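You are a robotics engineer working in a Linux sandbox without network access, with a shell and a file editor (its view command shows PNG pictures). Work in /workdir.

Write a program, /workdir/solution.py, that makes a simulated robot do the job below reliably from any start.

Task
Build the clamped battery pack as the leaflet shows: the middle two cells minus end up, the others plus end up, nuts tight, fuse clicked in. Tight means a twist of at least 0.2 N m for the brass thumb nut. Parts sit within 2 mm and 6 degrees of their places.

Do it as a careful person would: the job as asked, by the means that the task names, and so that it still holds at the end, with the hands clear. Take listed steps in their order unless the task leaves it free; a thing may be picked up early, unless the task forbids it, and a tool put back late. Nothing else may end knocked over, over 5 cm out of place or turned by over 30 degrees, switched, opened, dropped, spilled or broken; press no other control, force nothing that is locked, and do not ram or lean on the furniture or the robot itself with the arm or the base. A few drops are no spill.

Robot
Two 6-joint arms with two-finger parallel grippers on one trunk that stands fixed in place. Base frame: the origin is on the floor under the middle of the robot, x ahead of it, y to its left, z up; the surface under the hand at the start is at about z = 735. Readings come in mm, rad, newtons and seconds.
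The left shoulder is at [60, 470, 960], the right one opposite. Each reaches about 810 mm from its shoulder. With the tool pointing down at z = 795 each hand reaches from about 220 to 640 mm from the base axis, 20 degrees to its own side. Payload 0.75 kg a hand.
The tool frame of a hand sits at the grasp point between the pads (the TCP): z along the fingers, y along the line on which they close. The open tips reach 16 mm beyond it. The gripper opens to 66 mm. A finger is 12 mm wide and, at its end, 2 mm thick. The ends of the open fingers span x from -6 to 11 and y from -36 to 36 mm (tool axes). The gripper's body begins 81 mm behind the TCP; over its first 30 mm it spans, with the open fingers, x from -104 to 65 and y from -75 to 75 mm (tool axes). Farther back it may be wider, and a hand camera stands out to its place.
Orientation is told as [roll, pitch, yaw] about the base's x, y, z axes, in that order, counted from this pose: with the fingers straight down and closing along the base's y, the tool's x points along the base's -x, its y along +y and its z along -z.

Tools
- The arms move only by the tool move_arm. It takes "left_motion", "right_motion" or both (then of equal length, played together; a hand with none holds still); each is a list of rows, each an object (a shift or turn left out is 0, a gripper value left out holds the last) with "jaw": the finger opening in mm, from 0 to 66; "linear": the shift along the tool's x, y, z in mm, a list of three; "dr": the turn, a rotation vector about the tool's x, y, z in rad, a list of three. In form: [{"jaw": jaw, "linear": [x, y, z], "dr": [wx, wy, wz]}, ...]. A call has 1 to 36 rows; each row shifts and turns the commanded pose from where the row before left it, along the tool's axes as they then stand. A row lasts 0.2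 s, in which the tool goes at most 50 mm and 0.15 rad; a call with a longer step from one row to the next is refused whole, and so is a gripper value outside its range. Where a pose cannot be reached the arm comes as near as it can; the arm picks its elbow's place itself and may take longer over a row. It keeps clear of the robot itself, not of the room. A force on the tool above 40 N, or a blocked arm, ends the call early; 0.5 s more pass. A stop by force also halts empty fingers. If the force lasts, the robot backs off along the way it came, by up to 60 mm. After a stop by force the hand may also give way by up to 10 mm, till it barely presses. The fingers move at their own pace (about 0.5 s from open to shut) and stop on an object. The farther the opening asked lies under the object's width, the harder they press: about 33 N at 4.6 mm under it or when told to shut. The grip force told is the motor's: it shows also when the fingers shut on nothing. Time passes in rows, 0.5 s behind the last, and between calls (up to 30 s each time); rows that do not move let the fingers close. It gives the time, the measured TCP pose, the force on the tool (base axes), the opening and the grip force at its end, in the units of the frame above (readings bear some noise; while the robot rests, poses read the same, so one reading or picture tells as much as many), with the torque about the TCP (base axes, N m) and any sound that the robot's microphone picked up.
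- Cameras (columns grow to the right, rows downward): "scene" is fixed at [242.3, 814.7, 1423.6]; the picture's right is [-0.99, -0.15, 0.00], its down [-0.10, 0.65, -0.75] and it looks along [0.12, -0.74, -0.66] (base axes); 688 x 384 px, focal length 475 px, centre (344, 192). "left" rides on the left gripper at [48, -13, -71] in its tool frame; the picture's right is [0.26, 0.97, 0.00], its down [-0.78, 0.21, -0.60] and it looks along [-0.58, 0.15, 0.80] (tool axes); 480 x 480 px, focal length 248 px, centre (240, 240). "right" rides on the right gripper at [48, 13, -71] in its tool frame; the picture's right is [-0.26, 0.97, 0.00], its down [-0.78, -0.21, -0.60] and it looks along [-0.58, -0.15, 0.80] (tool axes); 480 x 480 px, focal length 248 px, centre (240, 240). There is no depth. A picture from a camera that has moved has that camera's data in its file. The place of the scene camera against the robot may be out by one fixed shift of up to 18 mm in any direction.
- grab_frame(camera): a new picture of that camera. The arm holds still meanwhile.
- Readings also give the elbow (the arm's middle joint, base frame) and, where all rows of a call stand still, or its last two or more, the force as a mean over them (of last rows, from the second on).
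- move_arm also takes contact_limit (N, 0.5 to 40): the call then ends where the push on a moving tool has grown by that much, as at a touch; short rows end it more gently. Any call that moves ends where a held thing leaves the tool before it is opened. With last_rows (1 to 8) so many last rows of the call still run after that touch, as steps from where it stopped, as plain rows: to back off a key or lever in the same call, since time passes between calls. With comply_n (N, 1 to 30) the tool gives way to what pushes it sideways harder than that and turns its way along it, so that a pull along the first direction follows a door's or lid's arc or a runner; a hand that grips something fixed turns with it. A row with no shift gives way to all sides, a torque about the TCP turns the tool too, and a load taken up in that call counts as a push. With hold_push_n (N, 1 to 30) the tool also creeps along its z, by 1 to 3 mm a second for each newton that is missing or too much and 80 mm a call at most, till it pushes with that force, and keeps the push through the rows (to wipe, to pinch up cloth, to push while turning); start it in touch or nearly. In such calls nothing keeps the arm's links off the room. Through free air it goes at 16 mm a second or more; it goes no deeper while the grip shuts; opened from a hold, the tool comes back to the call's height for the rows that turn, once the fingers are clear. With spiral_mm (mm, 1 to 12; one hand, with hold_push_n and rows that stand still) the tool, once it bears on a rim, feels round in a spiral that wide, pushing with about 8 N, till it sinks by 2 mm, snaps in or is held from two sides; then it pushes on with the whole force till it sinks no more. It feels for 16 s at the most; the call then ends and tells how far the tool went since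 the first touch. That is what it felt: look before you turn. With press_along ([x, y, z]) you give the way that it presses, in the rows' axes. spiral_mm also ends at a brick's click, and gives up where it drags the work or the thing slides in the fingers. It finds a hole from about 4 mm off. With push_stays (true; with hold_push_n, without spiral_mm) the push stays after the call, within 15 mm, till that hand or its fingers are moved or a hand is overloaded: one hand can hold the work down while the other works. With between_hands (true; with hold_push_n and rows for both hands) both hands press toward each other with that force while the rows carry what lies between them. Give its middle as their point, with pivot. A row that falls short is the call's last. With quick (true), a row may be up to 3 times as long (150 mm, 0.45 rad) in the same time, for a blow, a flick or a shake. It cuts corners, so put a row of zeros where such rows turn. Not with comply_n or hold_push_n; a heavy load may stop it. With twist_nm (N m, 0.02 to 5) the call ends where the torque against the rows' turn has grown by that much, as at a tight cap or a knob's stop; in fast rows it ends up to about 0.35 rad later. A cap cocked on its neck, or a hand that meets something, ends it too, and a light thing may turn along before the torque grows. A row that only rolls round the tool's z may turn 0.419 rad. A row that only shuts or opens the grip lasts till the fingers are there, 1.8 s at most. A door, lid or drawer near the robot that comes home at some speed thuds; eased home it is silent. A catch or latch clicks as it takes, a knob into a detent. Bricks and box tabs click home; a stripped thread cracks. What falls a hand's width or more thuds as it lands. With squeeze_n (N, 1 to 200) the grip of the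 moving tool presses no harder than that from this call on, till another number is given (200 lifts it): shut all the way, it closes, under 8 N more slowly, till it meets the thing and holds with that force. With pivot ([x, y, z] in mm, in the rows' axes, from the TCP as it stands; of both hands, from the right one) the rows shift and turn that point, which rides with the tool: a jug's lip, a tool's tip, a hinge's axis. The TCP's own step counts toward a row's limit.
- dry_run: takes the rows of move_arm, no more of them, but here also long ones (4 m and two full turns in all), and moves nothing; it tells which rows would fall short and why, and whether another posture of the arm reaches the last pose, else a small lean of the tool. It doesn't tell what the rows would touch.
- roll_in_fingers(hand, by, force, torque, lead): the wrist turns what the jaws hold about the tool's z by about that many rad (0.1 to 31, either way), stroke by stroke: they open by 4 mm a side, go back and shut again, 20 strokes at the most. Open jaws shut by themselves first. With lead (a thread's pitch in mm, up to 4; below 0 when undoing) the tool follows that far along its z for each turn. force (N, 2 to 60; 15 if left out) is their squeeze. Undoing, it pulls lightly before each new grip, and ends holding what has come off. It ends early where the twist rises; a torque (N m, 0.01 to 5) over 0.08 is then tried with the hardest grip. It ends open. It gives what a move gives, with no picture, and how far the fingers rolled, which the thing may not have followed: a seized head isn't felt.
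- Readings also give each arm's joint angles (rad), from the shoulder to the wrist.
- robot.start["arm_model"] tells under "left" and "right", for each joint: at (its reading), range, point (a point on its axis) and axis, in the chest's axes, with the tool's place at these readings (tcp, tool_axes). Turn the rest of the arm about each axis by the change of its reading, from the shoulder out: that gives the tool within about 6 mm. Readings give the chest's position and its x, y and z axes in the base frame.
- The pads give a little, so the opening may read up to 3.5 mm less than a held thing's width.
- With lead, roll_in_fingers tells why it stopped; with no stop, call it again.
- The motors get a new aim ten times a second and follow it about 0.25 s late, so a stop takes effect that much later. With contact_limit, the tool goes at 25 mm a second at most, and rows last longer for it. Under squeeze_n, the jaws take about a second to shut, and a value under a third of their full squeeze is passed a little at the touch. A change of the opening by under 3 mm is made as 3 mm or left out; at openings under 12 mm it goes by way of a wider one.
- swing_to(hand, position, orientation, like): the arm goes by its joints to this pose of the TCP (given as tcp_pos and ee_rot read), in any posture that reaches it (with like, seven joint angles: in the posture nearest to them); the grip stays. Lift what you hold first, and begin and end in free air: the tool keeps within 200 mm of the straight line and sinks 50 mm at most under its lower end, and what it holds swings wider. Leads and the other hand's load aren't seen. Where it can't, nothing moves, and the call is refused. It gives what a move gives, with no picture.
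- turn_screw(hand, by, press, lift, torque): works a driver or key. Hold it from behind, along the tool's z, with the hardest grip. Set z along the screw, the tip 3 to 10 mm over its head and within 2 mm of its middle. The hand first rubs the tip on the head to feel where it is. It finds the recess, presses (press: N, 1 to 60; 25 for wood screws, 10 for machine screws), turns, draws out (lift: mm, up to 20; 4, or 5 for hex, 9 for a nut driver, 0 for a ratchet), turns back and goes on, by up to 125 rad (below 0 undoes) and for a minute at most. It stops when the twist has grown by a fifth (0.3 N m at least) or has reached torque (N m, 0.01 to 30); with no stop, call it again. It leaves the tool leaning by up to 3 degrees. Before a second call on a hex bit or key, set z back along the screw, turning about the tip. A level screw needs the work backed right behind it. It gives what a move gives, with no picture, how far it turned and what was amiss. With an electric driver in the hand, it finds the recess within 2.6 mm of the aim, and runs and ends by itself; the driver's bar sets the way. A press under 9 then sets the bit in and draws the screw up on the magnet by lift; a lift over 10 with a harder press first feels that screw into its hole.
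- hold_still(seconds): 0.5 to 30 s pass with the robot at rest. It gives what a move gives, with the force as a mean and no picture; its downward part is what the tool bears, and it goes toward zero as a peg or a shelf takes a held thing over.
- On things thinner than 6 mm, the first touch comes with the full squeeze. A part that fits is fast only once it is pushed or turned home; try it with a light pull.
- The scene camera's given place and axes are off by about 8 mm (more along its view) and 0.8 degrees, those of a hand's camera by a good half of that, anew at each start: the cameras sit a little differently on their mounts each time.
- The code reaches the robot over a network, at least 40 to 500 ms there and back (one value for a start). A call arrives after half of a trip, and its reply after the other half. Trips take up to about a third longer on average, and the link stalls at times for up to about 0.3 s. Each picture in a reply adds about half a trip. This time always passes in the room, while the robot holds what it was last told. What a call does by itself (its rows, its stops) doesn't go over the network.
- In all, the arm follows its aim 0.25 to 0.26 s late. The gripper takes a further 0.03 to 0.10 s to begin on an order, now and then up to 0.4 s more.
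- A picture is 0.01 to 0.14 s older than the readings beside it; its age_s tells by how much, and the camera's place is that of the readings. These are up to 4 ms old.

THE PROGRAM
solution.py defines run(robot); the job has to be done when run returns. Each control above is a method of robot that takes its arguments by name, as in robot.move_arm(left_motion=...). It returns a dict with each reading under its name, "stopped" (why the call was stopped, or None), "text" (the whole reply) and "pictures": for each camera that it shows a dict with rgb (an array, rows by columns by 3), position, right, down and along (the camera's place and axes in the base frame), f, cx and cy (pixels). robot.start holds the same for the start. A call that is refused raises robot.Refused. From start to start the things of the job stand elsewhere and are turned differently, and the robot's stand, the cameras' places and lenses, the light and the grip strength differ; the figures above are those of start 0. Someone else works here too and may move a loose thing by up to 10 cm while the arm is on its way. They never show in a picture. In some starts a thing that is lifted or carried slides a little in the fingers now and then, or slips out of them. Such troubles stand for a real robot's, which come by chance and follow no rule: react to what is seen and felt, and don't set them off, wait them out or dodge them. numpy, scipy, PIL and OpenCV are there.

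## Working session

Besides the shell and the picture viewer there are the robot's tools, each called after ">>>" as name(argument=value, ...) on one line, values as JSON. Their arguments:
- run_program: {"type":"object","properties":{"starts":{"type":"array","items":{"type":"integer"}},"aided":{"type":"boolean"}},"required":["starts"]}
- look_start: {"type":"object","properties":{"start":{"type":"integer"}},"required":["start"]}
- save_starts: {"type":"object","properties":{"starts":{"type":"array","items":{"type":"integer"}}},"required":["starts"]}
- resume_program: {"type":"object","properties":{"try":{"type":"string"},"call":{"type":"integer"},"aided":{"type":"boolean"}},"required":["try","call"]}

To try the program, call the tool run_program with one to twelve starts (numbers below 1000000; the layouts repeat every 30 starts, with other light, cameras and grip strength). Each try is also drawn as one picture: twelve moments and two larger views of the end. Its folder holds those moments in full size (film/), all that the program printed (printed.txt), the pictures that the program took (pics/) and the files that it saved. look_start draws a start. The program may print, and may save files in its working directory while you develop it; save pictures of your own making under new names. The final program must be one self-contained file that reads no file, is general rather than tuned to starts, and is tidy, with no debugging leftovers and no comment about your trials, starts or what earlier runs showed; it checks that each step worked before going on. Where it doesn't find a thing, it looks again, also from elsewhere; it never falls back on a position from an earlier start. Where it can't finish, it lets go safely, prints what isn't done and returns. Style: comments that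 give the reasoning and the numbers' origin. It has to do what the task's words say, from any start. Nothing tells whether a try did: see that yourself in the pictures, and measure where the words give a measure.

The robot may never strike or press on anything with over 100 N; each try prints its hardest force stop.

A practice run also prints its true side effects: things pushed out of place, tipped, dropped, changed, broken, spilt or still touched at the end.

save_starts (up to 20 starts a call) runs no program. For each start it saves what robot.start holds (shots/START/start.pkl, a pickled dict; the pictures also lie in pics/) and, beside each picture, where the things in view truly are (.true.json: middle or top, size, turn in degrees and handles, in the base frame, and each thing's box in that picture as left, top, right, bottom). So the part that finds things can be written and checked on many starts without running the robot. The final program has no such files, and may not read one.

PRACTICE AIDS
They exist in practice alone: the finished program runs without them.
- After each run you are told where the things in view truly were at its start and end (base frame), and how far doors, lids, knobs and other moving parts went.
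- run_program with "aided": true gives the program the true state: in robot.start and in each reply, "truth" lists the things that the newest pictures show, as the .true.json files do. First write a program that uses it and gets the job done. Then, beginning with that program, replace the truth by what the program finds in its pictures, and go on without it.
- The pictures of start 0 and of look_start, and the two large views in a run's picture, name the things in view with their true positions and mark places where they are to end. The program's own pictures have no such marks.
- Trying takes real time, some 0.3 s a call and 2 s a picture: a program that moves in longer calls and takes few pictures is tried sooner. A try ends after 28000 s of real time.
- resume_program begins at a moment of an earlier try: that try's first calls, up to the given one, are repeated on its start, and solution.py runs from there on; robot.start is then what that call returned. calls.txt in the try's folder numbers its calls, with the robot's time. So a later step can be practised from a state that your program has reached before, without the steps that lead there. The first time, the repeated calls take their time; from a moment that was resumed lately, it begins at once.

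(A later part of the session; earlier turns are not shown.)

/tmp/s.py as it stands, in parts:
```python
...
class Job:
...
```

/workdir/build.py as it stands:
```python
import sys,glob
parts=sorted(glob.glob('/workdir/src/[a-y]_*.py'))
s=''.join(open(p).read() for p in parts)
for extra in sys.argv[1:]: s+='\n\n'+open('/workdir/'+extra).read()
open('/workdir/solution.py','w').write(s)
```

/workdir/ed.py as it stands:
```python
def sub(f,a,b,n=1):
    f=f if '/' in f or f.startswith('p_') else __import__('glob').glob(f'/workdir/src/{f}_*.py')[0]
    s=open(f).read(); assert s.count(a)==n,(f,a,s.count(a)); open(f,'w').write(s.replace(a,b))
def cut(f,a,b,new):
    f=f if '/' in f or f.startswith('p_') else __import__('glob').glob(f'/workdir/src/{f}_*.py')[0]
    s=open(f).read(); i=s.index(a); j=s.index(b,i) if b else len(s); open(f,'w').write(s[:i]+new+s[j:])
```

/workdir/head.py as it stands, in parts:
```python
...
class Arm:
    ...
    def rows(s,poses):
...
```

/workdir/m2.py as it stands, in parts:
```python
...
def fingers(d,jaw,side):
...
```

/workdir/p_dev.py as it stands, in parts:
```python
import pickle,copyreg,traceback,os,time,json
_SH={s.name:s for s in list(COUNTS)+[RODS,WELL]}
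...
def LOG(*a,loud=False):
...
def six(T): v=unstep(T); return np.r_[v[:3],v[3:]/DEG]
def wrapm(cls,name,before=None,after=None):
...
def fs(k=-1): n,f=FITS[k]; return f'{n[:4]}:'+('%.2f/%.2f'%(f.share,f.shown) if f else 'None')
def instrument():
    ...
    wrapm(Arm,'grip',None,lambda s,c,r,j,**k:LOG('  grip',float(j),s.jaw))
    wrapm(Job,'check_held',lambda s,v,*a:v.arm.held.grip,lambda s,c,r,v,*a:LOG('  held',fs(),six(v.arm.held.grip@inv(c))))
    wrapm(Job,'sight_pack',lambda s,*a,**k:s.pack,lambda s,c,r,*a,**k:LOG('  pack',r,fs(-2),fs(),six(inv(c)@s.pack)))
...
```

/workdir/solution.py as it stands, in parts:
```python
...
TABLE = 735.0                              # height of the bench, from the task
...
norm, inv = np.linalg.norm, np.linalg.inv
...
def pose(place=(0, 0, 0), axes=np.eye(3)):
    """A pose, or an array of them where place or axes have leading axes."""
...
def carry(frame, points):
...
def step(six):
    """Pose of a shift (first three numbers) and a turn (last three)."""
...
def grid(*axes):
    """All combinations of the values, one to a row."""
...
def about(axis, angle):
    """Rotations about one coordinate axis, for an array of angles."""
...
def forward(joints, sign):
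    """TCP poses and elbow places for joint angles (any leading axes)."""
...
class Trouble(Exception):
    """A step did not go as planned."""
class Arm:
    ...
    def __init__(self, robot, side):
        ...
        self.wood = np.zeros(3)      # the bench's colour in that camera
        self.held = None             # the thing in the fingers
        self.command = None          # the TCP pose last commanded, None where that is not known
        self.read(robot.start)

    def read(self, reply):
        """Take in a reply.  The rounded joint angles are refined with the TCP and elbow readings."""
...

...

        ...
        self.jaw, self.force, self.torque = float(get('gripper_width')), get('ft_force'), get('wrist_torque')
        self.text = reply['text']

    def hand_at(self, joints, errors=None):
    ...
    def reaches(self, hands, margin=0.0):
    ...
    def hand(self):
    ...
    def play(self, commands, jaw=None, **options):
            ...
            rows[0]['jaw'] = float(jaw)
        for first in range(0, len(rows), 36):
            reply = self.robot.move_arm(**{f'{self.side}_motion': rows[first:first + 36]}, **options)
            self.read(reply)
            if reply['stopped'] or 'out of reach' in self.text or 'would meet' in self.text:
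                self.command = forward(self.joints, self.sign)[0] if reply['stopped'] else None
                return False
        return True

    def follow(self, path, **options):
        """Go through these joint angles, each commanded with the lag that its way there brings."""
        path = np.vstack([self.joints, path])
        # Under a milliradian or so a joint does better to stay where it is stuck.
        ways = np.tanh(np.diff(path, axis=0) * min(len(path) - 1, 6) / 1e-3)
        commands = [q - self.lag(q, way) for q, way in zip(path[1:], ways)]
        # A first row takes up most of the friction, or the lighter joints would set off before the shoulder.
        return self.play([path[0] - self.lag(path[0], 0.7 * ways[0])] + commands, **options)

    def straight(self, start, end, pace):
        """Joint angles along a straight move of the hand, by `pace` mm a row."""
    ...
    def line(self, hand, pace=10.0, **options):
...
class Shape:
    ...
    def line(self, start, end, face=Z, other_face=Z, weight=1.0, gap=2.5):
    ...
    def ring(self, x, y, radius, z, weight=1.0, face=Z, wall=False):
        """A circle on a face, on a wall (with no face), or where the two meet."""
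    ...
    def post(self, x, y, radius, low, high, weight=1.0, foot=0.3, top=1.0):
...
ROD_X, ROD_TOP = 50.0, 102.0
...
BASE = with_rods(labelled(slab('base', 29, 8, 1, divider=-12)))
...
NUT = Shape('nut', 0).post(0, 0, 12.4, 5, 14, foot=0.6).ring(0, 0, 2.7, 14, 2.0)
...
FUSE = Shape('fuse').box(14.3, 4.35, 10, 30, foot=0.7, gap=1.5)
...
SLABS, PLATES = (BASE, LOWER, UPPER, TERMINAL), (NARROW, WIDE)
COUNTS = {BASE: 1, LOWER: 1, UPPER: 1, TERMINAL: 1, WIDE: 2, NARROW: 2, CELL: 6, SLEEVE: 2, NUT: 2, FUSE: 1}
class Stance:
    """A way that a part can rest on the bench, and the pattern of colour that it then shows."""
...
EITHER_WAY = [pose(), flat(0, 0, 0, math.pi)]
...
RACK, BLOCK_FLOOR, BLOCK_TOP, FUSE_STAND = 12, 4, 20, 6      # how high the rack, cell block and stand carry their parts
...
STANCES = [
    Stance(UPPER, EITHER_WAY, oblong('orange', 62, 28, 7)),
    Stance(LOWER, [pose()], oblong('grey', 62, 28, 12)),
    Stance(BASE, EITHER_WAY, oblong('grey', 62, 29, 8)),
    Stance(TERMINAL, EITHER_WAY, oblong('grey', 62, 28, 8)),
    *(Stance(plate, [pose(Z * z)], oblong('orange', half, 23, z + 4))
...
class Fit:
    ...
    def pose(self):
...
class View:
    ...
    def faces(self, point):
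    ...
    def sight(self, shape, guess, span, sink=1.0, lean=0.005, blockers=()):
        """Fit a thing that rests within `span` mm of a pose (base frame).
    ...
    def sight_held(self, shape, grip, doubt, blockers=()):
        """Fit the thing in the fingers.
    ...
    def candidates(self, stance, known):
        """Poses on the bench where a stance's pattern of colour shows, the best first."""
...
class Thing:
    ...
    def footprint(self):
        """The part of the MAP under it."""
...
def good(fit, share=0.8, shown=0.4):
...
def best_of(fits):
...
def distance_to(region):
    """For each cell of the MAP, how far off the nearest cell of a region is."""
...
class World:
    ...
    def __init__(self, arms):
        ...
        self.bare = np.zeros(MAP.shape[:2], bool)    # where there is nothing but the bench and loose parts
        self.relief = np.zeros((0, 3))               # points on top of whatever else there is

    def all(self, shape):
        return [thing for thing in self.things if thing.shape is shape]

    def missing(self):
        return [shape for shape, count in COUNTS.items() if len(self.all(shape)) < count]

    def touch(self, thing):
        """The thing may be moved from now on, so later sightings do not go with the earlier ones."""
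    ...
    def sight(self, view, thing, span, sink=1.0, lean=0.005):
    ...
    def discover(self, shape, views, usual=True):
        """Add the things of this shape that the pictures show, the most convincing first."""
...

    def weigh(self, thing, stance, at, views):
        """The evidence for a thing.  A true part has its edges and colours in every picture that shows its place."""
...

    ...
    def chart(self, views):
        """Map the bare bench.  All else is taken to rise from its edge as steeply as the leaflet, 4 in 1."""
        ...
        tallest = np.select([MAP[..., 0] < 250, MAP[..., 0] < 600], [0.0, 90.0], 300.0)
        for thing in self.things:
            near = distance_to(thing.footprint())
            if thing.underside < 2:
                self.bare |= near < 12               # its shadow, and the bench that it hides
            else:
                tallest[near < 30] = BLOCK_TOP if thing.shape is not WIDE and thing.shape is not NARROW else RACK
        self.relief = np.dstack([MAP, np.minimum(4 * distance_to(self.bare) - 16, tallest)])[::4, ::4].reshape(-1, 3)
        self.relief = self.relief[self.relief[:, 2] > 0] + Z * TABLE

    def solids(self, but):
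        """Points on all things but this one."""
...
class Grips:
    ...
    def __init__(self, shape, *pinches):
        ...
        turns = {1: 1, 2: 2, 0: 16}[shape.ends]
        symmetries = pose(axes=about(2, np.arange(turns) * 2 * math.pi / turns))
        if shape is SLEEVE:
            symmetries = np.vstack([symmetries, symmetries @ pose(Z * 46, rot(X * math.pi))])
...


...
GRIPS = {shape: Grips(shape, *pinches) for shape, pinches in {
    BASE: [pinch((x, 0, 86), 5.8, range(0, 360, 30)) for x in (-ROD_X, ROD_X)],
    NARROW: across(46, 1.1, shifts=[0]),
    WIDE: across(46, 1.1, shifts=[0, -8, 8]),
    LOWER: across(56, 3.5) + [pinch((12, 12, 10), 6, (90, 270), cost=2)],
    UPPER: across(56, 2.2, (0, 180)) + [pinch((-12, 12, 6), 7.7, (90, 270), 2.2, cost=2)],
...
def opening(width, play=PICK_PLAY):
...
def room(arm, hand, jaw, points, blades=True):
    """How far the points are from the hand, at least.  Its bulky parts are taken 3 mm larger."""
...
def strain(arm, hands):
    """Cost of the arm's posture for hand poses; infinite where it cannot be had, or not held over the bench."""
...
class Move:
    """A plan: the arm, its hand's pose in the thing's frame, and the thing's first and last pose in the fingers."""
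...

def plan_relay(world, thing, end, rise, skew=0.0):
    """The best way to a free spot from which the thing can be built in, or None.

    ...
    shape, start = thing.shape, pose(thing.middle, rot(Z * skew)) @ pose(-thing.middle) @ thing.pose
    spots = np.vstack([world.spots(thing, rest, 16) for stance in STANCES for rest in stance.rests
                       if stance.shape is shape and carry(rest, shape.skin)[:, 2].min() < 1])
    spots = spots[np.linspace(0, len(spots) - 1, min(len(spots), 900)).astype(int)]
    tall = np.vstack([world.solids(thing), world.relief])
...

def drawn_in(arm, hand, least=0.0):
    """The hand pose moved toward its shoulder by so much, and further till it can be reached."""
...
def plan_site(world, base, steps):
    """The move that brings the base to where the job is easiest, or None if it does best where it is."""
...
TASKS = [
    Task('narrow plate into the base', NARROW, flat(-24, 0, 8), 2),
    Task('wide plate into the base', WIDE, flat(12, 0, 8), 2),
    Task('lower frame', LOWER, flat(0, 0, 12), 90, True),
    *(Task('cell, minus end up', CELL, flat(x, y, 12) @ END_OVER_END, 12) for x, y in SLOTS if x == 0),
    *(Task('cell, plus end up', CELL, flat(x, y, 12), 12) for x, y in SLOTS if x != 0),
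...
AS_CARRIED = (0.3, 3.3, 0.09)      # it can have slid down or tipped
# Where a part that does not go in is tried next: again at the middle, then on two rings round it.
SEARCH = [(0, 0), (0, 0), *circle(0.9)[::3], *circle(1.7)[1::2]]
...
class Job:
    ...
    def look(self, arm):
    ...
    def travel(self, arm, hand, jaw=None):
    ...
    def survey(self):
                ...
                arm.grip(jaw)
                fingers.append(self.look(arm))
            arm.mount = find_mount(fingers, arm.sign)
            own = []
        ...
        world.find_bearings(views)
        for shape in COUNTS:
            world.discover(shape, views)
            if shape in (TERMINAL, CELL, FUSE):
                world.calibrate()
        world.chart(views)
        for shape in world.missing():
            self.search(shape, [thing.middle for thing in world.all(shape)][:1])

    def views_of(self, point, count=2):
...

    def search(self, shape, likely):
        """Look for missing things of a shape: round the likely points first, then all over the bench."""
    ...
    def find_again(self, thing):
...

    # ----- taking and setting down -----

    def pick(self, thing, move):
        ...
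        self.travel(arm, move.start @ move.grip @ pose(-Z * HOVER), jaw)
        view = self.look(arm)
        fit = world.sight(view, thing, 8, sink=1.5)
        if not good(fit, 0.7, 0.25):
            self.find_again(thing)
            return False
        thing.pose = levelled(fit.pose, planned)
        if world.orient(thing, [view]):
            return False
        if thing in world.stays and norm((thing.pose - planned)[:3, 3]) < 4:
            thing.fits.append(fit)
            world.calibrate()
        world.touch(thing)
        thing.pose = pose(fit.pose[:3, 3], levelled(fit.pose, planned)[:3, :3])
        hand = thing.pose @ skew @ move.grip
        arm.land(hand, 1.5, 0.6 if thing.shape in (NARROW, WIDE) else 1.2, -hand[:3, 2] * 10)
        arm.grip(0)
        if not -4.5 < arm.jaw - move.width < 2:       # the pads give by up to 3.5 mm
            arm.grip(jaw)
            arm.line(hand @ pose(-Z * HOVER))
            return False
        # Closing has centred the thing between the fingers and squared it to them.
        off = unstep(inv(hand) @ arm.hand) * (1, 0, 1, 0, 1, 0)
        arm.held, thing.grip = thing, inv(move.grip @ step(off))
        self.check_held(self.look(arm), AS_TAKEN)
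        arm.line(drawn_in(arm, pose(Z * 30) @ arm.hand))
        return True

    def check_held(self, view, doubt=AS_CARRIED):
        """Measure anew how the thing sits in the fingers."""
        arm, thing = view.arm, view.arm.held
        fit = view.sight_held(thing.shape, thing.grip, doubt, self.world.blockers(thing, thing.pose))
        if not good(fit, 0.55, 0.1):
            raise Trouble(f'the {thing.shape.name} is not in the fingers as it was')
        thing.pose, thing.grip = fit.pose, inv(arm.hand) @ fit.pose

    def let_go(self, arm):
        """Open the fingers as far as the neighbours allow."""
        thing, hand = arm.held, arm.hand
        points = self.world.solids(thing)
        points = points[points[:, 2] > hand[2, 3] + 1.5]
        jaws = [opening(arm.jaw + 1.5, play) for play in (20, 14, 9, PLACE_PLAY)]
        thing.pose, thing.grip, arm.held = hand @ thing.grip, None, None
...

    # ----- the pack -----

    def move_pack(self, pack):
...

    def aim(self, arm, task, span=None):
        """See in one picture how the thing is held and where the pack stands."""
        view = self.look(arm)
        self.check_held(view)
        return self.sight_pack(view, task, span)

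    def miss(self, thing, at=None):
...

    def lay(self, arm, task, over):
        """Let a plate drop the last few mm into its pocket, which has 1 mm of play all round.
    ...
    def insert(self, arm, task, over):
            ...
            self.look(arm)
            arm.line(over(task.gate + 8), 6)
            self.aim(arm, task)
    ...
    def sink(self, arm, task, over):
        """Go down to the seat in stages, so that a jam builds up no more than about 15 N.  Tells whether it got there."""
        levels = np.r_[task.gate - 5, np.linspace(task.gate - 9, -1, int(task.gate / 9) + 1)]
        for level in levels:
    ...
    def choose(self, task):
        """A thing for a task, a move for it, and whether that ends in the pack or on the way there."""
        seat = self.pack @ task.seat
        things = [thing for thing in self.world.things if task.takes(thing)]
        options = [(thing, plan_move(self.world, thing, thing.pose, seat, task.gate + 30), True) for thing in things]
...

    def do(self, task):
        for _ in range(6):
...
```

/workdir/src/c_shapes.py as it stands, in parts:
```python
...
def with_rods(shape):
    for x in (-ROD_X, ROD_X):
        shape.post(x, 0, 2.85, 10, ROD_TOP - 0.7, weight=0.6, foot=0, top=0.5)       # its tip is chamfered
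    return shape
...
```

```bash
cd /workdir && python3 - <<'E'
from ed import *
sub('c',"shape.post(x, 0, 2.85, 10, ROD_TOP - 0.7, weight=0.6, foot=0, top=0.5)       # its tip is chamfered",
 "shape.post(x, 0, 2.9, 10, ROD_TOP - 1, weight=0.6, foot=0, top=0.5).ring(x, 0, 1.9, ROD_TOP, 0.5)      # chamfered")
sub('b',"        self.text = reply['text']\n","        self.text, self.heard = reply['text'], reply.get('heard') or ''\n")
cut('b','        for first in range(0, len(rows), 36):','    def follow','''        for first in range(0, len(rows), 36):
            reply = self.robot.move_arm(**{f'{self.side}_motion': rows[first:first + 36]}, **options)
            self.read(reply)
            if reply['stopped']:
                self.command = forward(self.joints, self.sign)[0]
                raise Trouble(f'the {self.side} arm {reply["stopped"]}')
            if self.held and not self.holds():
                raise Trouble(f'the {self.held.shape.name} has slipped out of the fingers')
            if 'out of reach' in self.text or 'would meet' in self.text:
                self.command = None
                return False
        return True

    def holds(self):
        """Whether the fingers, which are told to shut, still stand as far apart as when they took their load."""
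        return self.held is not None and self.jaw > self.clasp - 3

''')
sub('b',"        self.held = None             # the thing in the fingers\n","        self.held = None             # the thing in the fingers\n        self.clasp = 0.0             # their opening when they took it\n")

# world: review, spots turned any way
sub('e','''    def weigh(self''','''    def review(self, views):
        """Forget the loose things that these pictures should show and do not, and add those that are missing."""
        for thing in [thing for thing in self.things if thing.seat is None and thing.grip is None]:
            fits = [self.sight(view, thing, 5) for view in views if view.faces(thing.middle)]
            fits = [fit for fit in fits if good(fit, 0, 0.6)]
            if fits and not any(good(fit, 0.6) for fit in fits):
                self.forget(thing)
        for usual in (True, False):
            for shape in self.missing():
                self.discover(shape, views, usual)
        self.chart(views)

    def forget(self, thing):
        self.touch(thing)
        self.things.remove(thing)
        self.last_seen[thing.shape] = thing.middle

    def weigh(self''')
sub('e',"        self.relief = np.zeros((0, 3))               # points on top of whatever else there is\n",
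"        self.relief = np.zeros((0, 3))               # points on top of whatever else there is\n        self.last_seen = {}                          # for each shape, where one of them went missing\n")
cut('e',"        for thing in self.things:\n            near = distance_to","        self.relief = np.dstack",'''        for thing in self.things:
            near = distance_to(thing.footprint())
            if thing.underside < 2:
                self.bare |= near < 12               # its shadow, and the bench that it hides
            elif thing.seat is None and thing.grip is None:
                self.bare &= near > 8
                tallest[near < 30] = RACK if thing.shape in PLATES else BLOCK_TOP
''')
cut('g',"    def search(self","    # ----- taking",'''    def searching(self, likely):
        """Pictures from round a likely point, then from all over the bench."""
        points = sorted(grid([340, 520], [-220, -40, 140, 320]), key=lambda point: norm(point - likely[:2]))
        return (self.views_of(point) for point in [likely] + points)

    def search(self, shape):
        """Look until all things of a shape are known again."""
        for views in self.searching(self.world.last_seen.get(shape, (420, 100))):
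            self.world.review(views)
            if shape not in self.world.missing():
                return
        raise Trouble(f'a {shape.name} is nowhere to be seen')

    def find_pack(self):
        """Measure the pack's pose anew.  Someone may have shifted it, but is taken not to have turned it round."""
        deck, height = self.deck, self.deck.seat[2, 3]
        usual = next(stance for stance in STANCES if stance.shape is deck.shape)
        raised = Stance(deck.shape, usual.rests, [(name, z + height, *rest) for name, z, *rest in usual.pattern])
        loose = [thing for thing in self.world.things if thing.seat is None]
        for views in self.searching(self.pack[:3, 3]):
            fits = []
            for view in views:
                for pack in [self.pack] + view.candidates(raised, loose)[:4]:
                    pack = pack @ EITHER_WAY[int(pack[:3, 0] @ self.pack[:3, 0] < 0)]
                    others = [(thing.shape, pack @ thing.seat) for thing in self.built if thing is not deck]
                    fits.append(view.sight(deck.shape, pack @ deck.seat, 10, 1.5, blockers=others))
            fit = best_of(fit for fit in fits if good(fit, 0.7, 0.25))
            if fit:
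                return self.move_pack(fit.pose @ inv(deck.seat))
        raise Trouble('the pack is nowhere to be seen')

''')
sub('g','''        for shape in world.missing():
            self.search(shape, [thing.middle for thing in world.all(shape)][:1])
''','''        for shape in COUNTS:
            if shape in world.missing():
                self.search(shape)
''')
sub('g','''            self.find_again(thing)
            return False
        thing.pose = lev''','''            world.forget(thing)
            return False
        thing.pose = lev''')
sub('g','''        else:
            self.find_again(thing)
''','''        else:
            self.world.forget(thing)
''')
sub('g',"arm.held, thing.grip = thing, inv(move.grip @ step(off))","arm.held, arm.clasp, thing.grip = thing, arm.jaw, inv(move.grip @ step(off))")
cut('g',"    def check_held","    def let_go",'''    def check_held(self, view, doubt=AS_CARRIED):
        """Measure anew how the thing sits in the fingers.  Tells whether the picture showed that."""
        arm, thing = view.arm, view.arm.held
        blockers = self.world.blockers(thing, thing.pose)
        fit = view.sight_held(thing.shape, thing.grip, doubt, blockers)
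        if not good(fit, 0.7, 0.1):
            wider = view.sight_held(thing.shape, thing.grip, AFTER_A_SLIP, blockers)
            if good(wider, max(0.65, fit.share + 0.1 if fit else 0), 0.1):
                fit = wider
        if good(fit, 0.5, 0.1):
            thing.pose, thing.grip = fit.pose, inv(arm.hand) @ fit.pose
        return good(fit, 0.5, 0.1)

''')
sub('g',"# Where a part that","AFTER_A_SLIP = (2.5, 4.1, 0.15)\n# Where a part that")
sub('g','''    # ----- the pack -----
''','''    def put_down(self, arm):
        """Stand the held thing on the nearest free spot that suits the way it is held."""
        thing, world = arm.held, self.world
        spots = np.vstack([world.spots(thing, rest, 16) for rest in rests_on_bench(thing.shape)])
        if thing.shape.ends == 0:
            spots = (spots[:, None] @ GRIPS[thing.shape].turns).reshape(-1, 4, 4)
        hands, points = spots @ inv(thing.grip), np.vstack([world.solids(thing), world.relief])
        costs = strain(arm, hands) + norm(hands[:, :2, 3] - arm.hand[:2, 3], axis=1) / 200
        best = min(np.argsort(costs)[:300:3],
                   key=lambda k: costs[k] + 8 * math.exp(-room(arm, hands[k], opening(arm.jaw), points) / 8))
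        self.set_down(thing, Move(0, arm, end=spots[best]))

    # ----- the pack -----
''')
sub('f','''        symmetries = pose(axes=about(2, np.arange(turns) * 2 * math.pi / turns))
''','''        symmetries = self.turns = pose(axes=about(2, np.arange(turns) * 2 * math.pi / turns))
''')
sub('f','''    spots = np.vstack([world.spots(thing, rest, 16) for stance in STANCES for rest in stance.rests
                       if stance.shape is shape and carry(rest, shape.skin)[:, 2].min() < 1])
''','''    spots = np.vstack([world.spots(thing, rest, 16) for rest in rests_on_bench(shape)])
''')
sub('f','''def plan_relay(''','''def rests_on_bench(shape):
    return [rest for stance in STANCES for rest in stance.rests
            if stance.shape is shape and carry(rest, shape.skin)[:, 2].min() < 1]


def plan_relay(''')
cut('g',"    def aim(self","    def miss",'''    def aim(self, arm, task, span=None):
        """See in one picture how the thing is held and where the pack stands.  Tells which of the two it showed."""
        view = self.look(arm)
        return self.check_held(view), self.sight_pack(view, task, span)

''')
cut('g',"        view = self.look(arm)\n        self.check_held(view)\n        self.travel(arm, self.vantage","    def lay(",'''        view = self.look(arm)
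        seen_before = self.check_held(view)
        self.travel(arm, self.vantage(view, drawn_in(arm, over(task.rise))))
        seen, pack_seen = self.aim(arm, task, 8)
        if not pack_seen:
            raise Trouble('the pack is not where it was')
        if not (seen or seen_before) or not arm.reaches(np.array([over(0), over(task.gate + 8)]), -0.01).all():
            raise Trouble(f'the {task.shape.name} sits askew in the fingers')
        arm.line(drawn_in(arm, over(task.rise)), 15)
        arm.line(over(task.gate + 30))
        self.aim(arm, task)
        if task.shape in PLATES:
            self.lay(arm, task, over)
        elif task.shape is NUT:
            self.screw_on(arm, task, over)
        else:
            self.insert(arm, task, over)
            if task.shape is FUSE:
                self.click_in(arm, task, over)
            self.let_go(arm)
        arm.line(pose(Z * 45) @ arm.hand, 6)
        seated = self.shows_seated(self.look(arm), task, thing)
        self.draw_back(arm)
        if not seated:
            raise Trouble(f'the {task.shape.name} does not show in its seat')

    def draw_back(self, arm):
        """Raise the hand till it and its load are clear of the rods."""
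        lowest = carry(arm.hand @ arm.held.grip, arm.held.shape.skin)[:, 2].min() if arm.held else arm.hand[2, 3]
        if lowest < TABLE + ROD_TOP + 20:
            arm.line(drawn_in(arm, pose(Z * (TABLE + ROD_TOP + 25 - lowest)) @ arm.hand), 6)

    def shows_seated(self, view, task, thing):
        """Whether a picture shows the thing in its seat.  If so, it is part of the pack from now on."""
        self.sight_pack(view, task, 4)
        seat = self.pack @ thing.seat
        fit = view.sight(thing.shape, seat, 3, 2.5, 0.03, self.world.blockers(thing, seat))
        self.check_seated(task, thing, fit)
        # One picture tells the height to 2 mm or so; a part that is hung up stands 7 mm high or more.
        if not good(fit, 0.6, 0.2) or norm(self.miss(thing, fit.pose) / (3, 3, 4)) > 1:
            return False
        self.built.append(thing)
        self.move_pack(self.pack)
        return True

    def check_seated(self, task, thing, fit):
        pass

''')
cut('g',"            self.look(arm)\n            arm.line(over(task.gate + 8)","            arm.line(over(task.gate + 8)","")
cut('g',"        levels = np.r_[","                return False\n            if level == levels[0]",'''        levels = np.r_[task.gate - 4.5, np.linspace(task.gate - 9, -1, int(task.gate / 9) + 1)]
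        for level in levels:
            arm.line(over(level), 3.5)
            short = (arm.hand - over(max(level, 0)))[2, 3]
            # The arm bends under a load, so its readings show only part of the way that it falls short.
            if short + max(arm.force[2] - 4, 0) / 3 * (level > 2) > (3 if level in levels[[0, -1]] else 4.5):
''')
sub('g','''        seat = self.pack @ task.seat
        things =''','''        if task.shape in self.world.missing():
            self.search(task.shape)
        seat = self.pack @ task.seat
        things =''')
cut('g',"    def do(self",None,'''    def recover(self, thing, arm, task=None):
        """After any trouble: get the hand free, and learn where the thing and the pack now are."""
        near_pack = self.built and norm((arm.hand - self.pack)[:2, 3]) < 110
        if arm.held and not arm.holds():
            thing.pose, thing.grip, arm.held = arm.hand @ thing.grip, None, None
        if near_pack:
            self.draw_back(arm)
        if arm.held:
            thing.seat = None
            self.put_down(arm)
        else:
            self.world.forget(thing)
        if self.built:
            self.find_pack()
        if thing.seat is not None:      # it may be in its seat after all, or have fallen into it
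            if near_pack and any(self.shows_seated(view, task, thing) for view in self.views_of(self.pack[:3, 3], 3)):
                self.world.things.append(thing)
            else:
                thing.seat = None

    def attempt(self, thing, move, task=None):
        """Take a thing, and either build it in for a task or set it down elsewhere."""
        try:
            if self.pick(thing, move):
                self.build_in(task, thing, move) if task else self.set_down(thing, move)
        except Trouble as trouble:
            print(f'Trouble: {trouble}.')
            self.recover(thing, move.arm, task)

    def do(self, task):
        for _ in range(8):
            thing, move, final = self.choose(task)
            self.attempt(thing, move, task if final else None)
            if thing in self.built:
                return
        raise Trouble(f'the {task.shape.name} could not be built in')

    def place_base(self):
        """Bring the base to where both hands can work on it."""
        for _ in range(5):
            if BASE in self.world.missing():
                self.search(BASE)
            base = self.world.all(BASE)[0]
            move = plan_site(self.world, base, TASKS)
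            if not move:
                self.world.touch(base)
                base.seat, self.built, self.pack = pose(), [base], base.pose
                return
            self.attempt(base, move)
        raise Trouble('the base could not be moved within reach')
''')
sub('p_dev.py',"wrapm(Job,'check_held',lambda s,v,*a:v.arm.held.grip,lambda s,c,r,v,*a:LOG('  held',fs(),","wrapm(Job,'recover',lambda s,t,*a:LOG(' RECOVER',t.shape.name,str(sys.exc_info()[1])[:90],loud=True))\n    wrapm(Job,'find_pack',lambda s:s.pack,lambda s,c,r:LOG(' FINDPACK',six(inv(c)@s.pack)))\n    wrapm(World,'forget',lambda s,t:LOG(' FORGET',t.shape.name,t.middle))\n    wrapm(Job,'check_held',lambda s,v,*a:v.arm.held.grip,lambda s,c,r,v,*a:LOG('  held',r,fs(),")
sub('p_dev.py',"os,time,json","os,time,json,sys")
E
echo '{"upto":15}' > dev.json; python3 build.py p_dev.py; python3 -m pyflakes solution.py 2>/dev/null | head
```

```text
(no output)
```

>>> run_program(starts=[1,2,3,4,5,6])

```text
start 1: the program ran to its end; ended at 1158 s after 544 calls; force stops 0; side effects: none; picture: runs/018_start1/film.png
truly, at the start (base frame, mm): pack base middle [434.0, -117.0, 786.0], turned 9.0 degrees; narrow copper plate middle [290.0, 205.0, 749.0], turned -90.0 degrees; wide copper plate middle [290.0, 155.0, 749.0], turned -90.0 degrees; wide copper plate middle [290.0, 87.0, 749.0], turned -90.0 degrees; narrow copper plate middle [290.0, 33.0, 749.0], turned -90.0 degrees; lower cell frame middle [421.0, 156.0, 741.0], turned 75.0 degrees; pack cell middle [313.0, -244.0, 771.0], turned -100.0 degrees; pack cell middle [347.0, -293.0, 771.0], turned -100.0 degrees; pack cell middle [299.0, -327.0, 771.0], turned -100.0 degrees; pack cell middle [354.0, -251.0, 771.0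], turned -100.0 degrees; pack cell middle [306.0, -286.0, 771.0], turned -100.0 degrees; pack cell middle [340.0, -334.0, 771.0], turned -100.0 degrees; spacer sleeve middle [552.0, -204.0, 758.0], turned 13.0 degrees; spacer sleeve middle [468.0, -196.0, 758.0], turned -167.0 degrees; upper cell frame middle [582.0, 50.0, 740.0], turned -67.0 degrees; terminal plate middle [606.0, -115.0, 744.0], turned -1.0 degrees
truly, at the end (base frame, mm): pack base middle [341.0, -44.0, 786.0], turned -135.0 degrees; wide copper plate middle [350.0, -36.0, 816.0], turned -135.0 degrees; narrow copper plate middle [324.0, -62.0, 816.0], turned -134.0 degrees; lower cell frame middle [341.0, -45.0, 755.0], turned -135.0 degrees; upper cell frame middle [341.0, -45.0, 811.0], turned -135.0 degrees; terminal plate middle [342.0, -43.0, 827.0], turned -135.0 degrees; brass thumb nut middle [662.0, -191.0, 742.0], turned -70.0 degrees; brass thumb nut middle [521.0, -250.0, 742.0], turned -25.0 degrees; yellow fuse middle [463.0, -298.0, 740.0], turned 114.0 degrees; plate rest middle [290.0, 115.0, 741.0], turned 0.0 degrees; dusting brush middle [365.0, 480.0, 771.0], turned -90.0 degrees; dust blower middle [365.0, 410.0, 779.0], turned -90.0 degrees; colour filter middle [297.0, 450.0, 751.0], turned -90.0 degrees; grease pot middle [297.0, 380.0, 753.0], turned -90.0 degrees; lens spray middle [365.0, 340.0, 779.0], turned -90.0 degrees; cell block middle [327.0, -289.0, 746.0], turned -100.0 degrees
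46  SEARCH cell
105  SEARCH narrow plate
113  SEARCH narrow plate
121  SEARCH narrow plate
189  SEARCH lower frame
Trouble: the pack is not where it was.
426  RECOVER upper frame the pack is not where it was
490  SEARCH narrow plate
calls 544 cpu 131 ['449160'] 4080364

start 2: the program ran to its end; ended at 1830 s after 952 calls; force stops 0; side effects: none; picture: runs/018_start2/film.png
truly, at the start (base frame, mm): pack base middle [535.0, -12.0, 786.0], turned -122.0 degrees; narrow copper plate middle [468.0, 331.0, 749.0], turned -94.0 degrees; wide copper plate middle [464.0, 281.0, 749.0], turned -94.0 degrees; wide copper plate middle [459.0, 213.0, 749.0], turned -94.0 degrees; narrow copper plate middle [455.0, 159.0, 749.0], turned -94.0 degrees; lower cell frame middle [379.0, 53.0, 741.0], turned -6.0 degrees; pack cell middle [356.0, -67.0, 771.0], turned -101.0 degrees; pack cell middle [390.0, -116.0, 771.0], turned -101.0 degrees; pack cell middle [340.0, -150.0, 771.0], turned -101.0 degrees; pack cell middle [397.0, -75.0, 771.0], turned -101.0 degrees; pack cell middle [348.0, -109.0, 771.0], turned -101.0 degrees; pack cell middle [382.0, -158.0, 771.0], turned -101.0 degrees; spacer sleeve middle [552.0, 133.0, 758.0], turned 100.0 degrees; spacer sleeve middle [632.0, 104.0, 758.0], turned 102.0 degrees; upper cell frame middle [538.0, 301.0, 740.0], turned -91.0 degrees; terminal plate middle [661.0, 225.0, 744.0], turned 93.0 degrees
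truly, at the end (base frame, mm): pack base middle [360.0, 163.0, 786.0], turned -65.0 degrees; lower cell frame middle [360.0, 163.0, 755.0], turned -64.0 degrees; pack cell middle [360.0, 189.0, 781.0], turned 127.0 degrees; spacer sleeve middle [338.0, 208.0, 784.0], turned 57.0 degrees; upper cell frame middle [360.0, 163.0, 811.0], turned -65.0 degrees; terminal plate middle [360.0, 163.0, 828.0], turned -65.0 degrees; brass thumb nut middle [563.0, -128.0, 742.0], turned -168.0 degrees; brass thumb nut middle [659.0, -80.0, 742.0], turned 15.0 degrees; yellow fuse middle [458.0, -177.0, 742.0], turned -178.0 degrees; plate rest middle [461.0, 241.0, 741.0], turned -4.0 degrees; blue shipping box inner wall middle [351.0, -555.0, 736.0], turned to -0.0 degrees (shut 90.0, open 0.0); blue shipping box left front ear middle [404.0, -439.0, 736.0], turned to -0.0 degrees (shut 90.0, open 0.0); blue shipping box wall top middle [378.0, -555.0, 736.0], turned to -0.0 degrees (shut 90.0, open 0.0); blue shipping box front wall middle [406.0, -555.0, 736.0], turned to -0.0 degrees (shut 90.0, open 0.0); swab tube middle [415.0, 425.0, 773.0], turned -90.0 degrees; cell block middle [369.0, -114.0, 746.0], turned -100.0 degrees
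truly, parts that move: blue shipping box inner wall turns from 90 (shut) to 0 (open) degrees: -0 at the start, -0 to -0 on the way, -0 at the end; blue shipping box left front ear turns from 90 (shut) to 0 (open) degrees: -0 at the start, -0 to -0 on the way, -0 at the end; blue shipping box wall top turns from 90 (shut) to 0 (open) degrees: -0 at the start, -0 to -0 on the way, -0 at the end; blue shipping box front wall turns from 90 (shut) to 0 (open) degrees: -0 at the start, -0 to -0 on the way, -0 at the end
66  SEARCH narrow plate
Trouble: the left arm stopped in row 4 (left hand): the held thing left the tool; the commanded pose is now the measured one.
524  RECOVER narrow plate the left arm stopped in row 4 (left hand): the held thing left the tool; the commanded pos
Trouble: the terminal plate does not go in.
631  RECOVER terminal plate the terminal plate does not go in
Trouble: the terminal plate does not go in.
741  RECOVER terminal plate the terminal plate does not go in
Trouble: the terminal plate does not go in.
852  RECOVER terminal plate the terminal plate does not go in
calls 952 cpu 158 ['553800'] 4080364

start 3: the program ran to its end; ended at 851 s after 519 calls; force stops 0; side effects: none; picture: runs/018_start3/film.png
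truly, at the start (base frame, mm): pack base middle [420.0, 165.0, 786.0], turned 103.0 degrees; narrow copper plate middle [320.0, 312.0, 749.0], turned -89.0 degrees; wide copper plate middle [320.0, 262.0, 749.0], turned -89.0 degrees; wide copper plate middle [321.0, 194.0, 749.0], turned -89.0 degrees; narrow copper plate middle [322.0, 140.0, 749.0], turned -89.0 degrees; lower cell frame middle [424.0, -2.0, 741.0], turned -157.0 degrees; pack cell middle [358.0, -170.0, 771.0], turned -71.0 degrees; pack cell middle [412.0, -197.0, 771.0], turned -71.0 degrees; pack cell middle [385.0, -250.0, 771.0], turned -71.0 degrees; pack cell middle [398.0, -157.0, 771.0], turned -71.0 degrees; pack cell middle [372.0, -210.0, 771.0], turned -71.0 degrees; pack cell middle [425.0, -236.0, 771.0], turned -71.0 degrees; spacer sleeve middle [556.0, -228.0, 758.0], turned -34.0 degrees; spacer sleeve middle [398.0, -102.0, 758.0], turned -152.0 degrees; upper cell frame middle [554.0, 204.0, 740.0], turned -108.0 degrees; terminal plate middle [582.0, -4.0, 744.0], turned -48.0 degrees
truly, at the end (base frame, mm): pack base middle [310.0, -18.0, 786.0], turned -91.0 degrees; lower cell frame middle [310.0, -18.0, 755.0], turned -91.0 degrees; spacer sleeve middle [309.0, -67.0, 784.0], turned 146.0 degrees; upper cell frame middle [310.0, -18.0, 811.0], turned -91.0 degrees; terminal plate middle [310.0, -19.0, 827.0], turned -91.0 degrees; brass thumb nut middle [488.0, -104.0, 742.0], turned -66.0 degrees; brass thumb nut middle [552.0, -182.0, 742.0], turned -117.0 degrees; yellow fuse middle [499.0, -238.0, 756.0], turned -80.0 degrees; plate rest middle [321.0, 222.0, 741.0], turned 1.0 degrees; blue shipping box left front ear middle [354.0, -489.0, 736.0], turned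 to -0.0 degrees (shut 90.0, open 0.0); cell block middle [392.0, -203.0, 746.0], turned -71.0 degrees; blue shipping box left side middle [441.0, -489.0, 736.0], turned to 0.0 degrees (shut 90.0, open 0.0); blue shipping box wall top middle [328.0, -605.0, 736.0], turned to -0.0 degrees (shut 90.0, open 0.0); blue shipping box inner wall middle [301.0, -605.0, 736.0], turned to -0.0 degrees (shut 90.0, open 0.0); blue shipping box front wall middle [356.0, -605.0, 736.0], turned to -0.0 degrees (shut 90.0, open 0.0); blue shipping box middle [441.0, -605.0, 736.0], turned -90.0 degrees
truly, parts that move: blue shipping box left front ear turns from 90 (shut) to 0 (open) degrees: -0 at the start, -0 to -0 on the way, -0 at the end; blue shipping box left side turns from 90 (shut) to 0 (open) degrees: 0 at the start, 0 to 0 on the way, 0 at the end; blue shipping box wall top turns from 90 (shut) to 0 (open) degrees: -0 at the start, -0 to -0 on the way, -0 at the end; blue shipping box inner wall turns from 90 (shut) to 0 (open) degrees: -0 at the start, -0 to -0 on the way, -0 at the end; blue shipping box front wall turns from 90 (shut) to 0 (open) degrees: -0 at the start, -0 to -0 on the way, -0 at the end
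Trouble: the narrow plate does not lie in its pocket.
483  RECOVER narrow plate the narrow plate does not lie in its pocket
calls 519 cpu 114 ['451892'] 4080364

start 4: the program ran to its end; ended at 905 s after 471 calls; force stops 0; side effects: none; picture: runs/018_start4/film.png
truly, at the start (base frame, mm): pack base middle [424.0, -24.0, 786.0], turned -84.0 degrees; narrow copper plate middle [319.0, 285.0, 749.0], turned -82.0 degrees; wide copper plate middle [326.0, 236.0, 749.0], turned -82.0 degrees; wide copper plate middle [336.0, 169.0, 749.0], turned -82.0 degrees; narrow copper plate middle [344.0, 115.0, 749.0], turned -82.0 degrees; lower cell frame middle [428.0, 245.0, 741.0], turned -85.0 degrees; pack cell middle [403.0, -152.0, 771.0], turned -108.0 degrees; pack cell middle [431.0, -205.0, 771.0], turned -108.0 degrees; pack cell middle [378.0, -232.0, 771.0], turned -108.0 degrees; pack cell middle [444.0, -165.0, 771.0], turned -108.0 degrees; pack cell middle [391.0, -192.0, 771.0], turned -108.0 degrees; pack cell middle [418.0, -245.0, 771.0], turned -108.0 degrees; spacer sleeve middle [547.0, -192.0, 758.0], turned 11.0 degrees; spacer sleeve middle [293.0, -194.0, 758.0], turned -130.0 degrees; upper cell frame middle [556.0, 190.0, 740.0], turned -91.0 degrees; terminal plate middle [580.0, 40.0, 744.0], turned -116.0 degrees
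truly, at the end (base frame, mm): pack base middle [313.0, -27.0, 786.0], turned -94.0 degrees; lower cell frame middle [314.0, -26.0, 755.0], turned -94.0 degrees; pack cell middle [304.0, -1.0, 781.0], turned -66.0 degrees; pack cell middle [300.0, -49.0, 781.0], turned -20.0 degrees; pack cell middle [302.0, -26.0, 781.0], turned -110.0 degrees; upper cell frame middle [314.0, -26.0, 811.0], turned -94.0 degrees; terminal plate middle [313.0, -27.0, 827.0], turned -94.0 degrees; brass thumb nut middle [573.0, -93.0, 742.0], turned 1.0 degrees; cell block middle [411.0, -198.0, 746.0], turned -108.0 degrees; blue shipping box left front ear middle [354.0, -489.0, 736.0], turned to -0.0 degrees (shut 90.0, open 0.0); plate rest middle [332.0, 196.0, 741.0], turned 8.0 degrees; blue shipping box left side middle [441.0, -489.0, 736.0], turned to 0.0 degrees (shut 90.0, open 0.0); blue shipping box wall top middle [328.0, -605.0, 736.0], turned to -0.0 degrees (shut 90.0, open 0.0); blue shipping box inner wall middle [301.0, -605.0, 736.0], turned to -0.0 degrees (shut 90.0, open 0.0); blue shipping box front wall middle [356.0, -605.0, 736.0], turned to -0.0 degrees (shut 90.0, open 0.0); blue shipping box middle [441.0, -605.0, 736.0], turned -90.0 degrees
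truly, parts that move: blue shipping box left front ear turns from 90 (shut) to 0 (open) degrees: -0 at the start, -0 to -0 on the way, -0 at the end; blue shipping box left side turns from 90 (shut) to 0 (open) degrees: 0 at the start, 0 to 0 on the way, 0 at the end; blue shipping box wall top turns from 90 (shut) to 0 (open) degrees: -0 at the start, -0 to -0 on the way, -0 at the end; blue shipping box inner wall turns from 90 (shut) to 0 (open) degrees: -0 at the start, -0 to -0 on the way, -0 at the end; blue shipping box front wall turns from 90 (shut) to 0 (open) degrees: -0 at the start, -0 to -0 on the way, -0 at the end
calls 471 cpu 112 ['438852'] 4080364

start 5: the program ran to its end; ended at 1024 s after 503 calls; force stops 0; side effects: none; picture: runs/018_start5/film.png
truly, at the start (base frame, mm): pack base middle [297.0, 8.0, 786.0], turned 103.0 degrees; narrow copper plate middle [304.0, 308.0, 749.0], turned -94.0 degrees; wide copper plate middle [301.0, 258.0, 749.0], turned -94.0 degrees; wide copper plate middle [296.0, 190.0, 749.0], turned -94.0 degrees; narrow copper plate middle [293.0, 136.0, 749.0], turned -94.0 degrees; lower cell frame middle [486.0, 13.0, 741.0], turned -83.0 degrees; pack cell middle [347.0, -127.0, 771.0], turned -86.0 degrees; pack cell middle [392.0, -165.0, 771.0], turned -86.0 degrees; pack cell middle [353.0, -210.0, 771.0], turned -86.0 degrees; pack cell middle [389.0, -123.0, 771.0], turned -86.0 degrees; pack cell middle [350.0, -169.0, 771.0], turned -86.0 degrees; pack cell middle [395.0, -207.0, 771.0], turned -86.0 degrees; spacer sleeve middle [647.0, -179.0, 758.0], turned 177.0 degrees; spacer sleeve middle [420.0, -38.0, 758.0], turned -74.0 degrees; upper cell frame middle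 [448.0, 220.0, 740.0], turned -72.0 degrees; terminal plate middle [600.0, 54.0, 744.0], turned 63.0 degrees
truly, at the end (base frame, mm): pack base middle [298.0, 7.0, 786.0], turned 102.0 degrees; narrow copper plate middle [293.0, 31.0, 816.0], turned -78.0 degrees; wide copper plate middle [299.0, -5.0, 816.0], turned -78.0 degrees; lower cell frame middle [298.0, 7.0, 755.0], turned -78.0 degrees; pack cell middle [305.0, 33.0, 781.0], turned -50.0 degrees; pack cell middle [281.0, 28.0, 781.0], turned -55.0 degrees; spacer sleeve middle [288.0, 56.0, 784.0], turned -103.0 degrees; upper cell frame middle [298.0, 7.0, 811.0], turned 102.0 degrees; terminal plate middle [583.0, 15.0, 745.0], turned 64.0 degrees; brass thumb nut middle [538.0, -156.0, 742.0], turned -88.0 degrees; brass thumb nut middle [566.0, -212.0, 742.0], turned -117.0 degrees; yellow fuse middle [465.0, -197.0, 739.0], turned 71.0 degrees; leaflet middle [791.0, -53.0, 868.0], turned -84.0 degrees; blue shipping box left front ear middle [354.0, -489.0, 736.0], turned to -0.0 degrees (shut 90.0, open 0.0); cell block middle [372.0, -166.0, 746.0], turned -85.0 degrees; blue shipping box left side middle [441.0, -489.0, 736.0], turned to 0.0 degrees (shut 90.0, open 0.0)
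truly, parts that move: blue shipping box left front ear turns from 90 (shut) to 0 (open) degrees: -0 at the start, -0 to -0 on the way, -0 at the end; blue shipping box left side turns from 90 (shut) to 0 (open) degrees: 0 at the start, 0 to 0 on the way, 0 at the end
46  SEARCH fuse
Trouble: the left arm stopped in row 4 (left hand): the held thing left the tool; the commanded pose is now the measured one.
368  RECOVER wide plate the left arm stopped in row 4 (left hand): the held thing left the tool; the commanded pos
395  SEARCH narrow plate
463  SEARCH terminal plate
503 FAIL 14 Trouble('the terminal plate could not be built in')
calls 503 cpu 107 ['437916'] 4080364

start 6: the program ran to its end; ended at 991 s after 457 calls; force stops 0; side effects: none; picture: runs/018_start6/film.png
truly, at the start (base frame, mm): pack base middle [332.0, 85.0, 786.0], turned 20.0 degrees; narrow copper plate middle [336.0, 442.0, 749.0], turned -99.0 degrees; wide copper plate middle [329.0, 392.0, 749.0], turned -99.0 degrees; wide copper plate middle [318.0, 325.0, 749.0], turned -99.0 degrees; narrow copper plate middle [310.0, 272.0, 749.0], turned -99.0 degrees; lower cell frame middle [501.0, 167.0, 741.0], turned 90.0 degrees; pack cell middle [328.0, -15.0, 771.0], turned -95.0 degrees; pack cell middle [366.0, -61.0, 771.0], turned -95.0 degrees; pack cell middle [320.0, -99.0, 771.0], turned -95.0 degrees; pack cell middle [370.0, -19.0, 771.0], turned -95.0 degrees; pack cell middle [324.0, -57.0, 771.0], turned -95.0 degrees; pack cell middle [362.0, -103.0, 771.0], turned -95.0 degrees; spacer sleeve middle [450.0, 275.0, 758.0], turned 145.0 degrees; spacer sleeve middle [619.0, 297.0, 758.0], turned -125.0 degrees; upper cell frame middle [419.0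, 374.0, 740.0], turned -89.0 degrees; terminal plate middle [574.0, 195.0, 744.0], turned -91.0 degrees
truly, at the end (base frame, mm): pack base middle [332.0, 86.0, 786.0], turned 20.0 degrees; lower cell frame middle [332.0, 85.0, 755.0], turned -160.0 degrees; pack cell middle [328.0, 96.0, 781.0], turned -100.0 degrees; pack cell middle [306.0, 88.0, 781.0], turned 171.0 degrees; pack cell middle [351.0, 104.0, 781.0], turned -55.0 degrees; spacer sleeve middle [285.0, 69.0, 784.0], turned -2.0 degrees; spacer sleeve middle [379.0, 102.0, 784.0], turned -146.0 degrees; upper cell frame middle [332.0, 85.0, 811.0], turned 20.0 degrees; terminal plate middle [332.0, 85.0, 827.0], turned 20.0 degrees; brass thumb nut middle [577.0, 7.0, 742.0], turned 95.0 degrees; brass thumb nut middle [480.0, -26.0, 742.0], turned 9.0 degrees; yellow fuse middle [625.0, -83.0, 756.0], turned -105.0 degrees; cell block middle [345.0, -59.0, 746.0], turned -95.0 degrees; blue shipping box inner wall middle [301.0, -455.0, 736.0], turned to -0.0 degrees (shut 90.0, open 0.0); blue shipping box wall top middle [328.0, -455.0, 736.0], turned to -0.0 degrees (shut 90.0, open 0.0); blue shipping box front wall middle [356.0, -455.0, 736.0], turned to -0.0 degrees (shut 90.0, open 0.0)
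truly, parts that move: blue shipping box inner wall turns from 90 (shut) to 0 (open) degrees: -0 at the start, -0 to -0 on the way, -0 at the end; blue shipping box wall top turns from 90 (shut) to 0 (open) degrees: -0 at the start, -0 to -0 on the way, -0 at the end; blue shipping box front wall turns from 90 (shut) to 0 (open) degrees: -0 at the start, -0 to -0 on the way, -0 at the end
46  SEARCH cell
390  SEARCH narrow plate
397  SEARCH narrow plate
calls 457 cpu 104 ['519668'] 4080364
```

```bash
cd /workdir && cat > p_exp.py <<'E'
def _st(self,arm,tag,over):
    LOG(tag,'off',(arm.hand-over(0))[:3,3],'F',arm.force,'T',np.array(arm.torque)*100,'jaw',arm.jaw,'roll %.2f'%arm.joints[5],arm.heard,loud=True)
def _raw(arm,rows,**o):
    r=arm.robot.move_arm(**{f'{arm.side}_motion':rows},**o); arm.read(r); arm.command=None
    LOG('   ',' | '.join(l for l in r['text'].split('\n') if not l.startswith(('left_','right_','chest','t:')) and 'allow' not in l)[:400],loud=True)
def _roll(arm,**o):
    r=arm.robot.roll_in_fingers(hand=arm.side,**o); arm.read(r); arm.command=None
    LOG('   ',' | '.join(l for l in r['text'].split('\n') if not l.startswith(('left_','right_','chest','t:')) and 'allow' not in l)[:400],[k for k in r if not k.startswith(('left','right','chest'))],loud=True)
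def screw_on(self,arm,task,over):
    arm.land(over(task.gate+3),0.5,2,tries=8); self.aim(arm,task); _st(self,arm,'landed',over)
    for d in (0,2,4,6):
        arm.line(over(task.gate-d),2); _st(self,arm,f'down {d}',over)
    self.aim(arm,task)
    for k in range(2):
        _raw(arm,[{'dr':[0,0,0.2]}]*4,hold_push_n=5); _st(self,arm,'turned',over)
    self.look(arm)
    nut=arm.held; arm.held=None
    for k in range(3):
        _roll(arm,by=31,lead=1,torque=0.3); _st(self,arm,'rolled',over)
        v=self.look(arm); self.sight_pack(v,task,8); f=v.sight(NUT,self.pack@nut.seat@pose(Z*(arm.hand-over(0) if 0 else np.zeros((4,4)))[2,3]),3,6,0.03); LOG('nut',fs(),self.miss(nut,f.pose),loud=True)
    raise SystemError
Job.screw_on=screw_on
E
python3 build.py p_dev.py p_exp.py; echo '{"resume":"/workdir/runs/018_start6/ck15.pkl"}' > dev.json; tail -2 runs/018_start6/calls.txt
```

```text
456 989.9 s move_arm
457 990.2 s grab_frame
```

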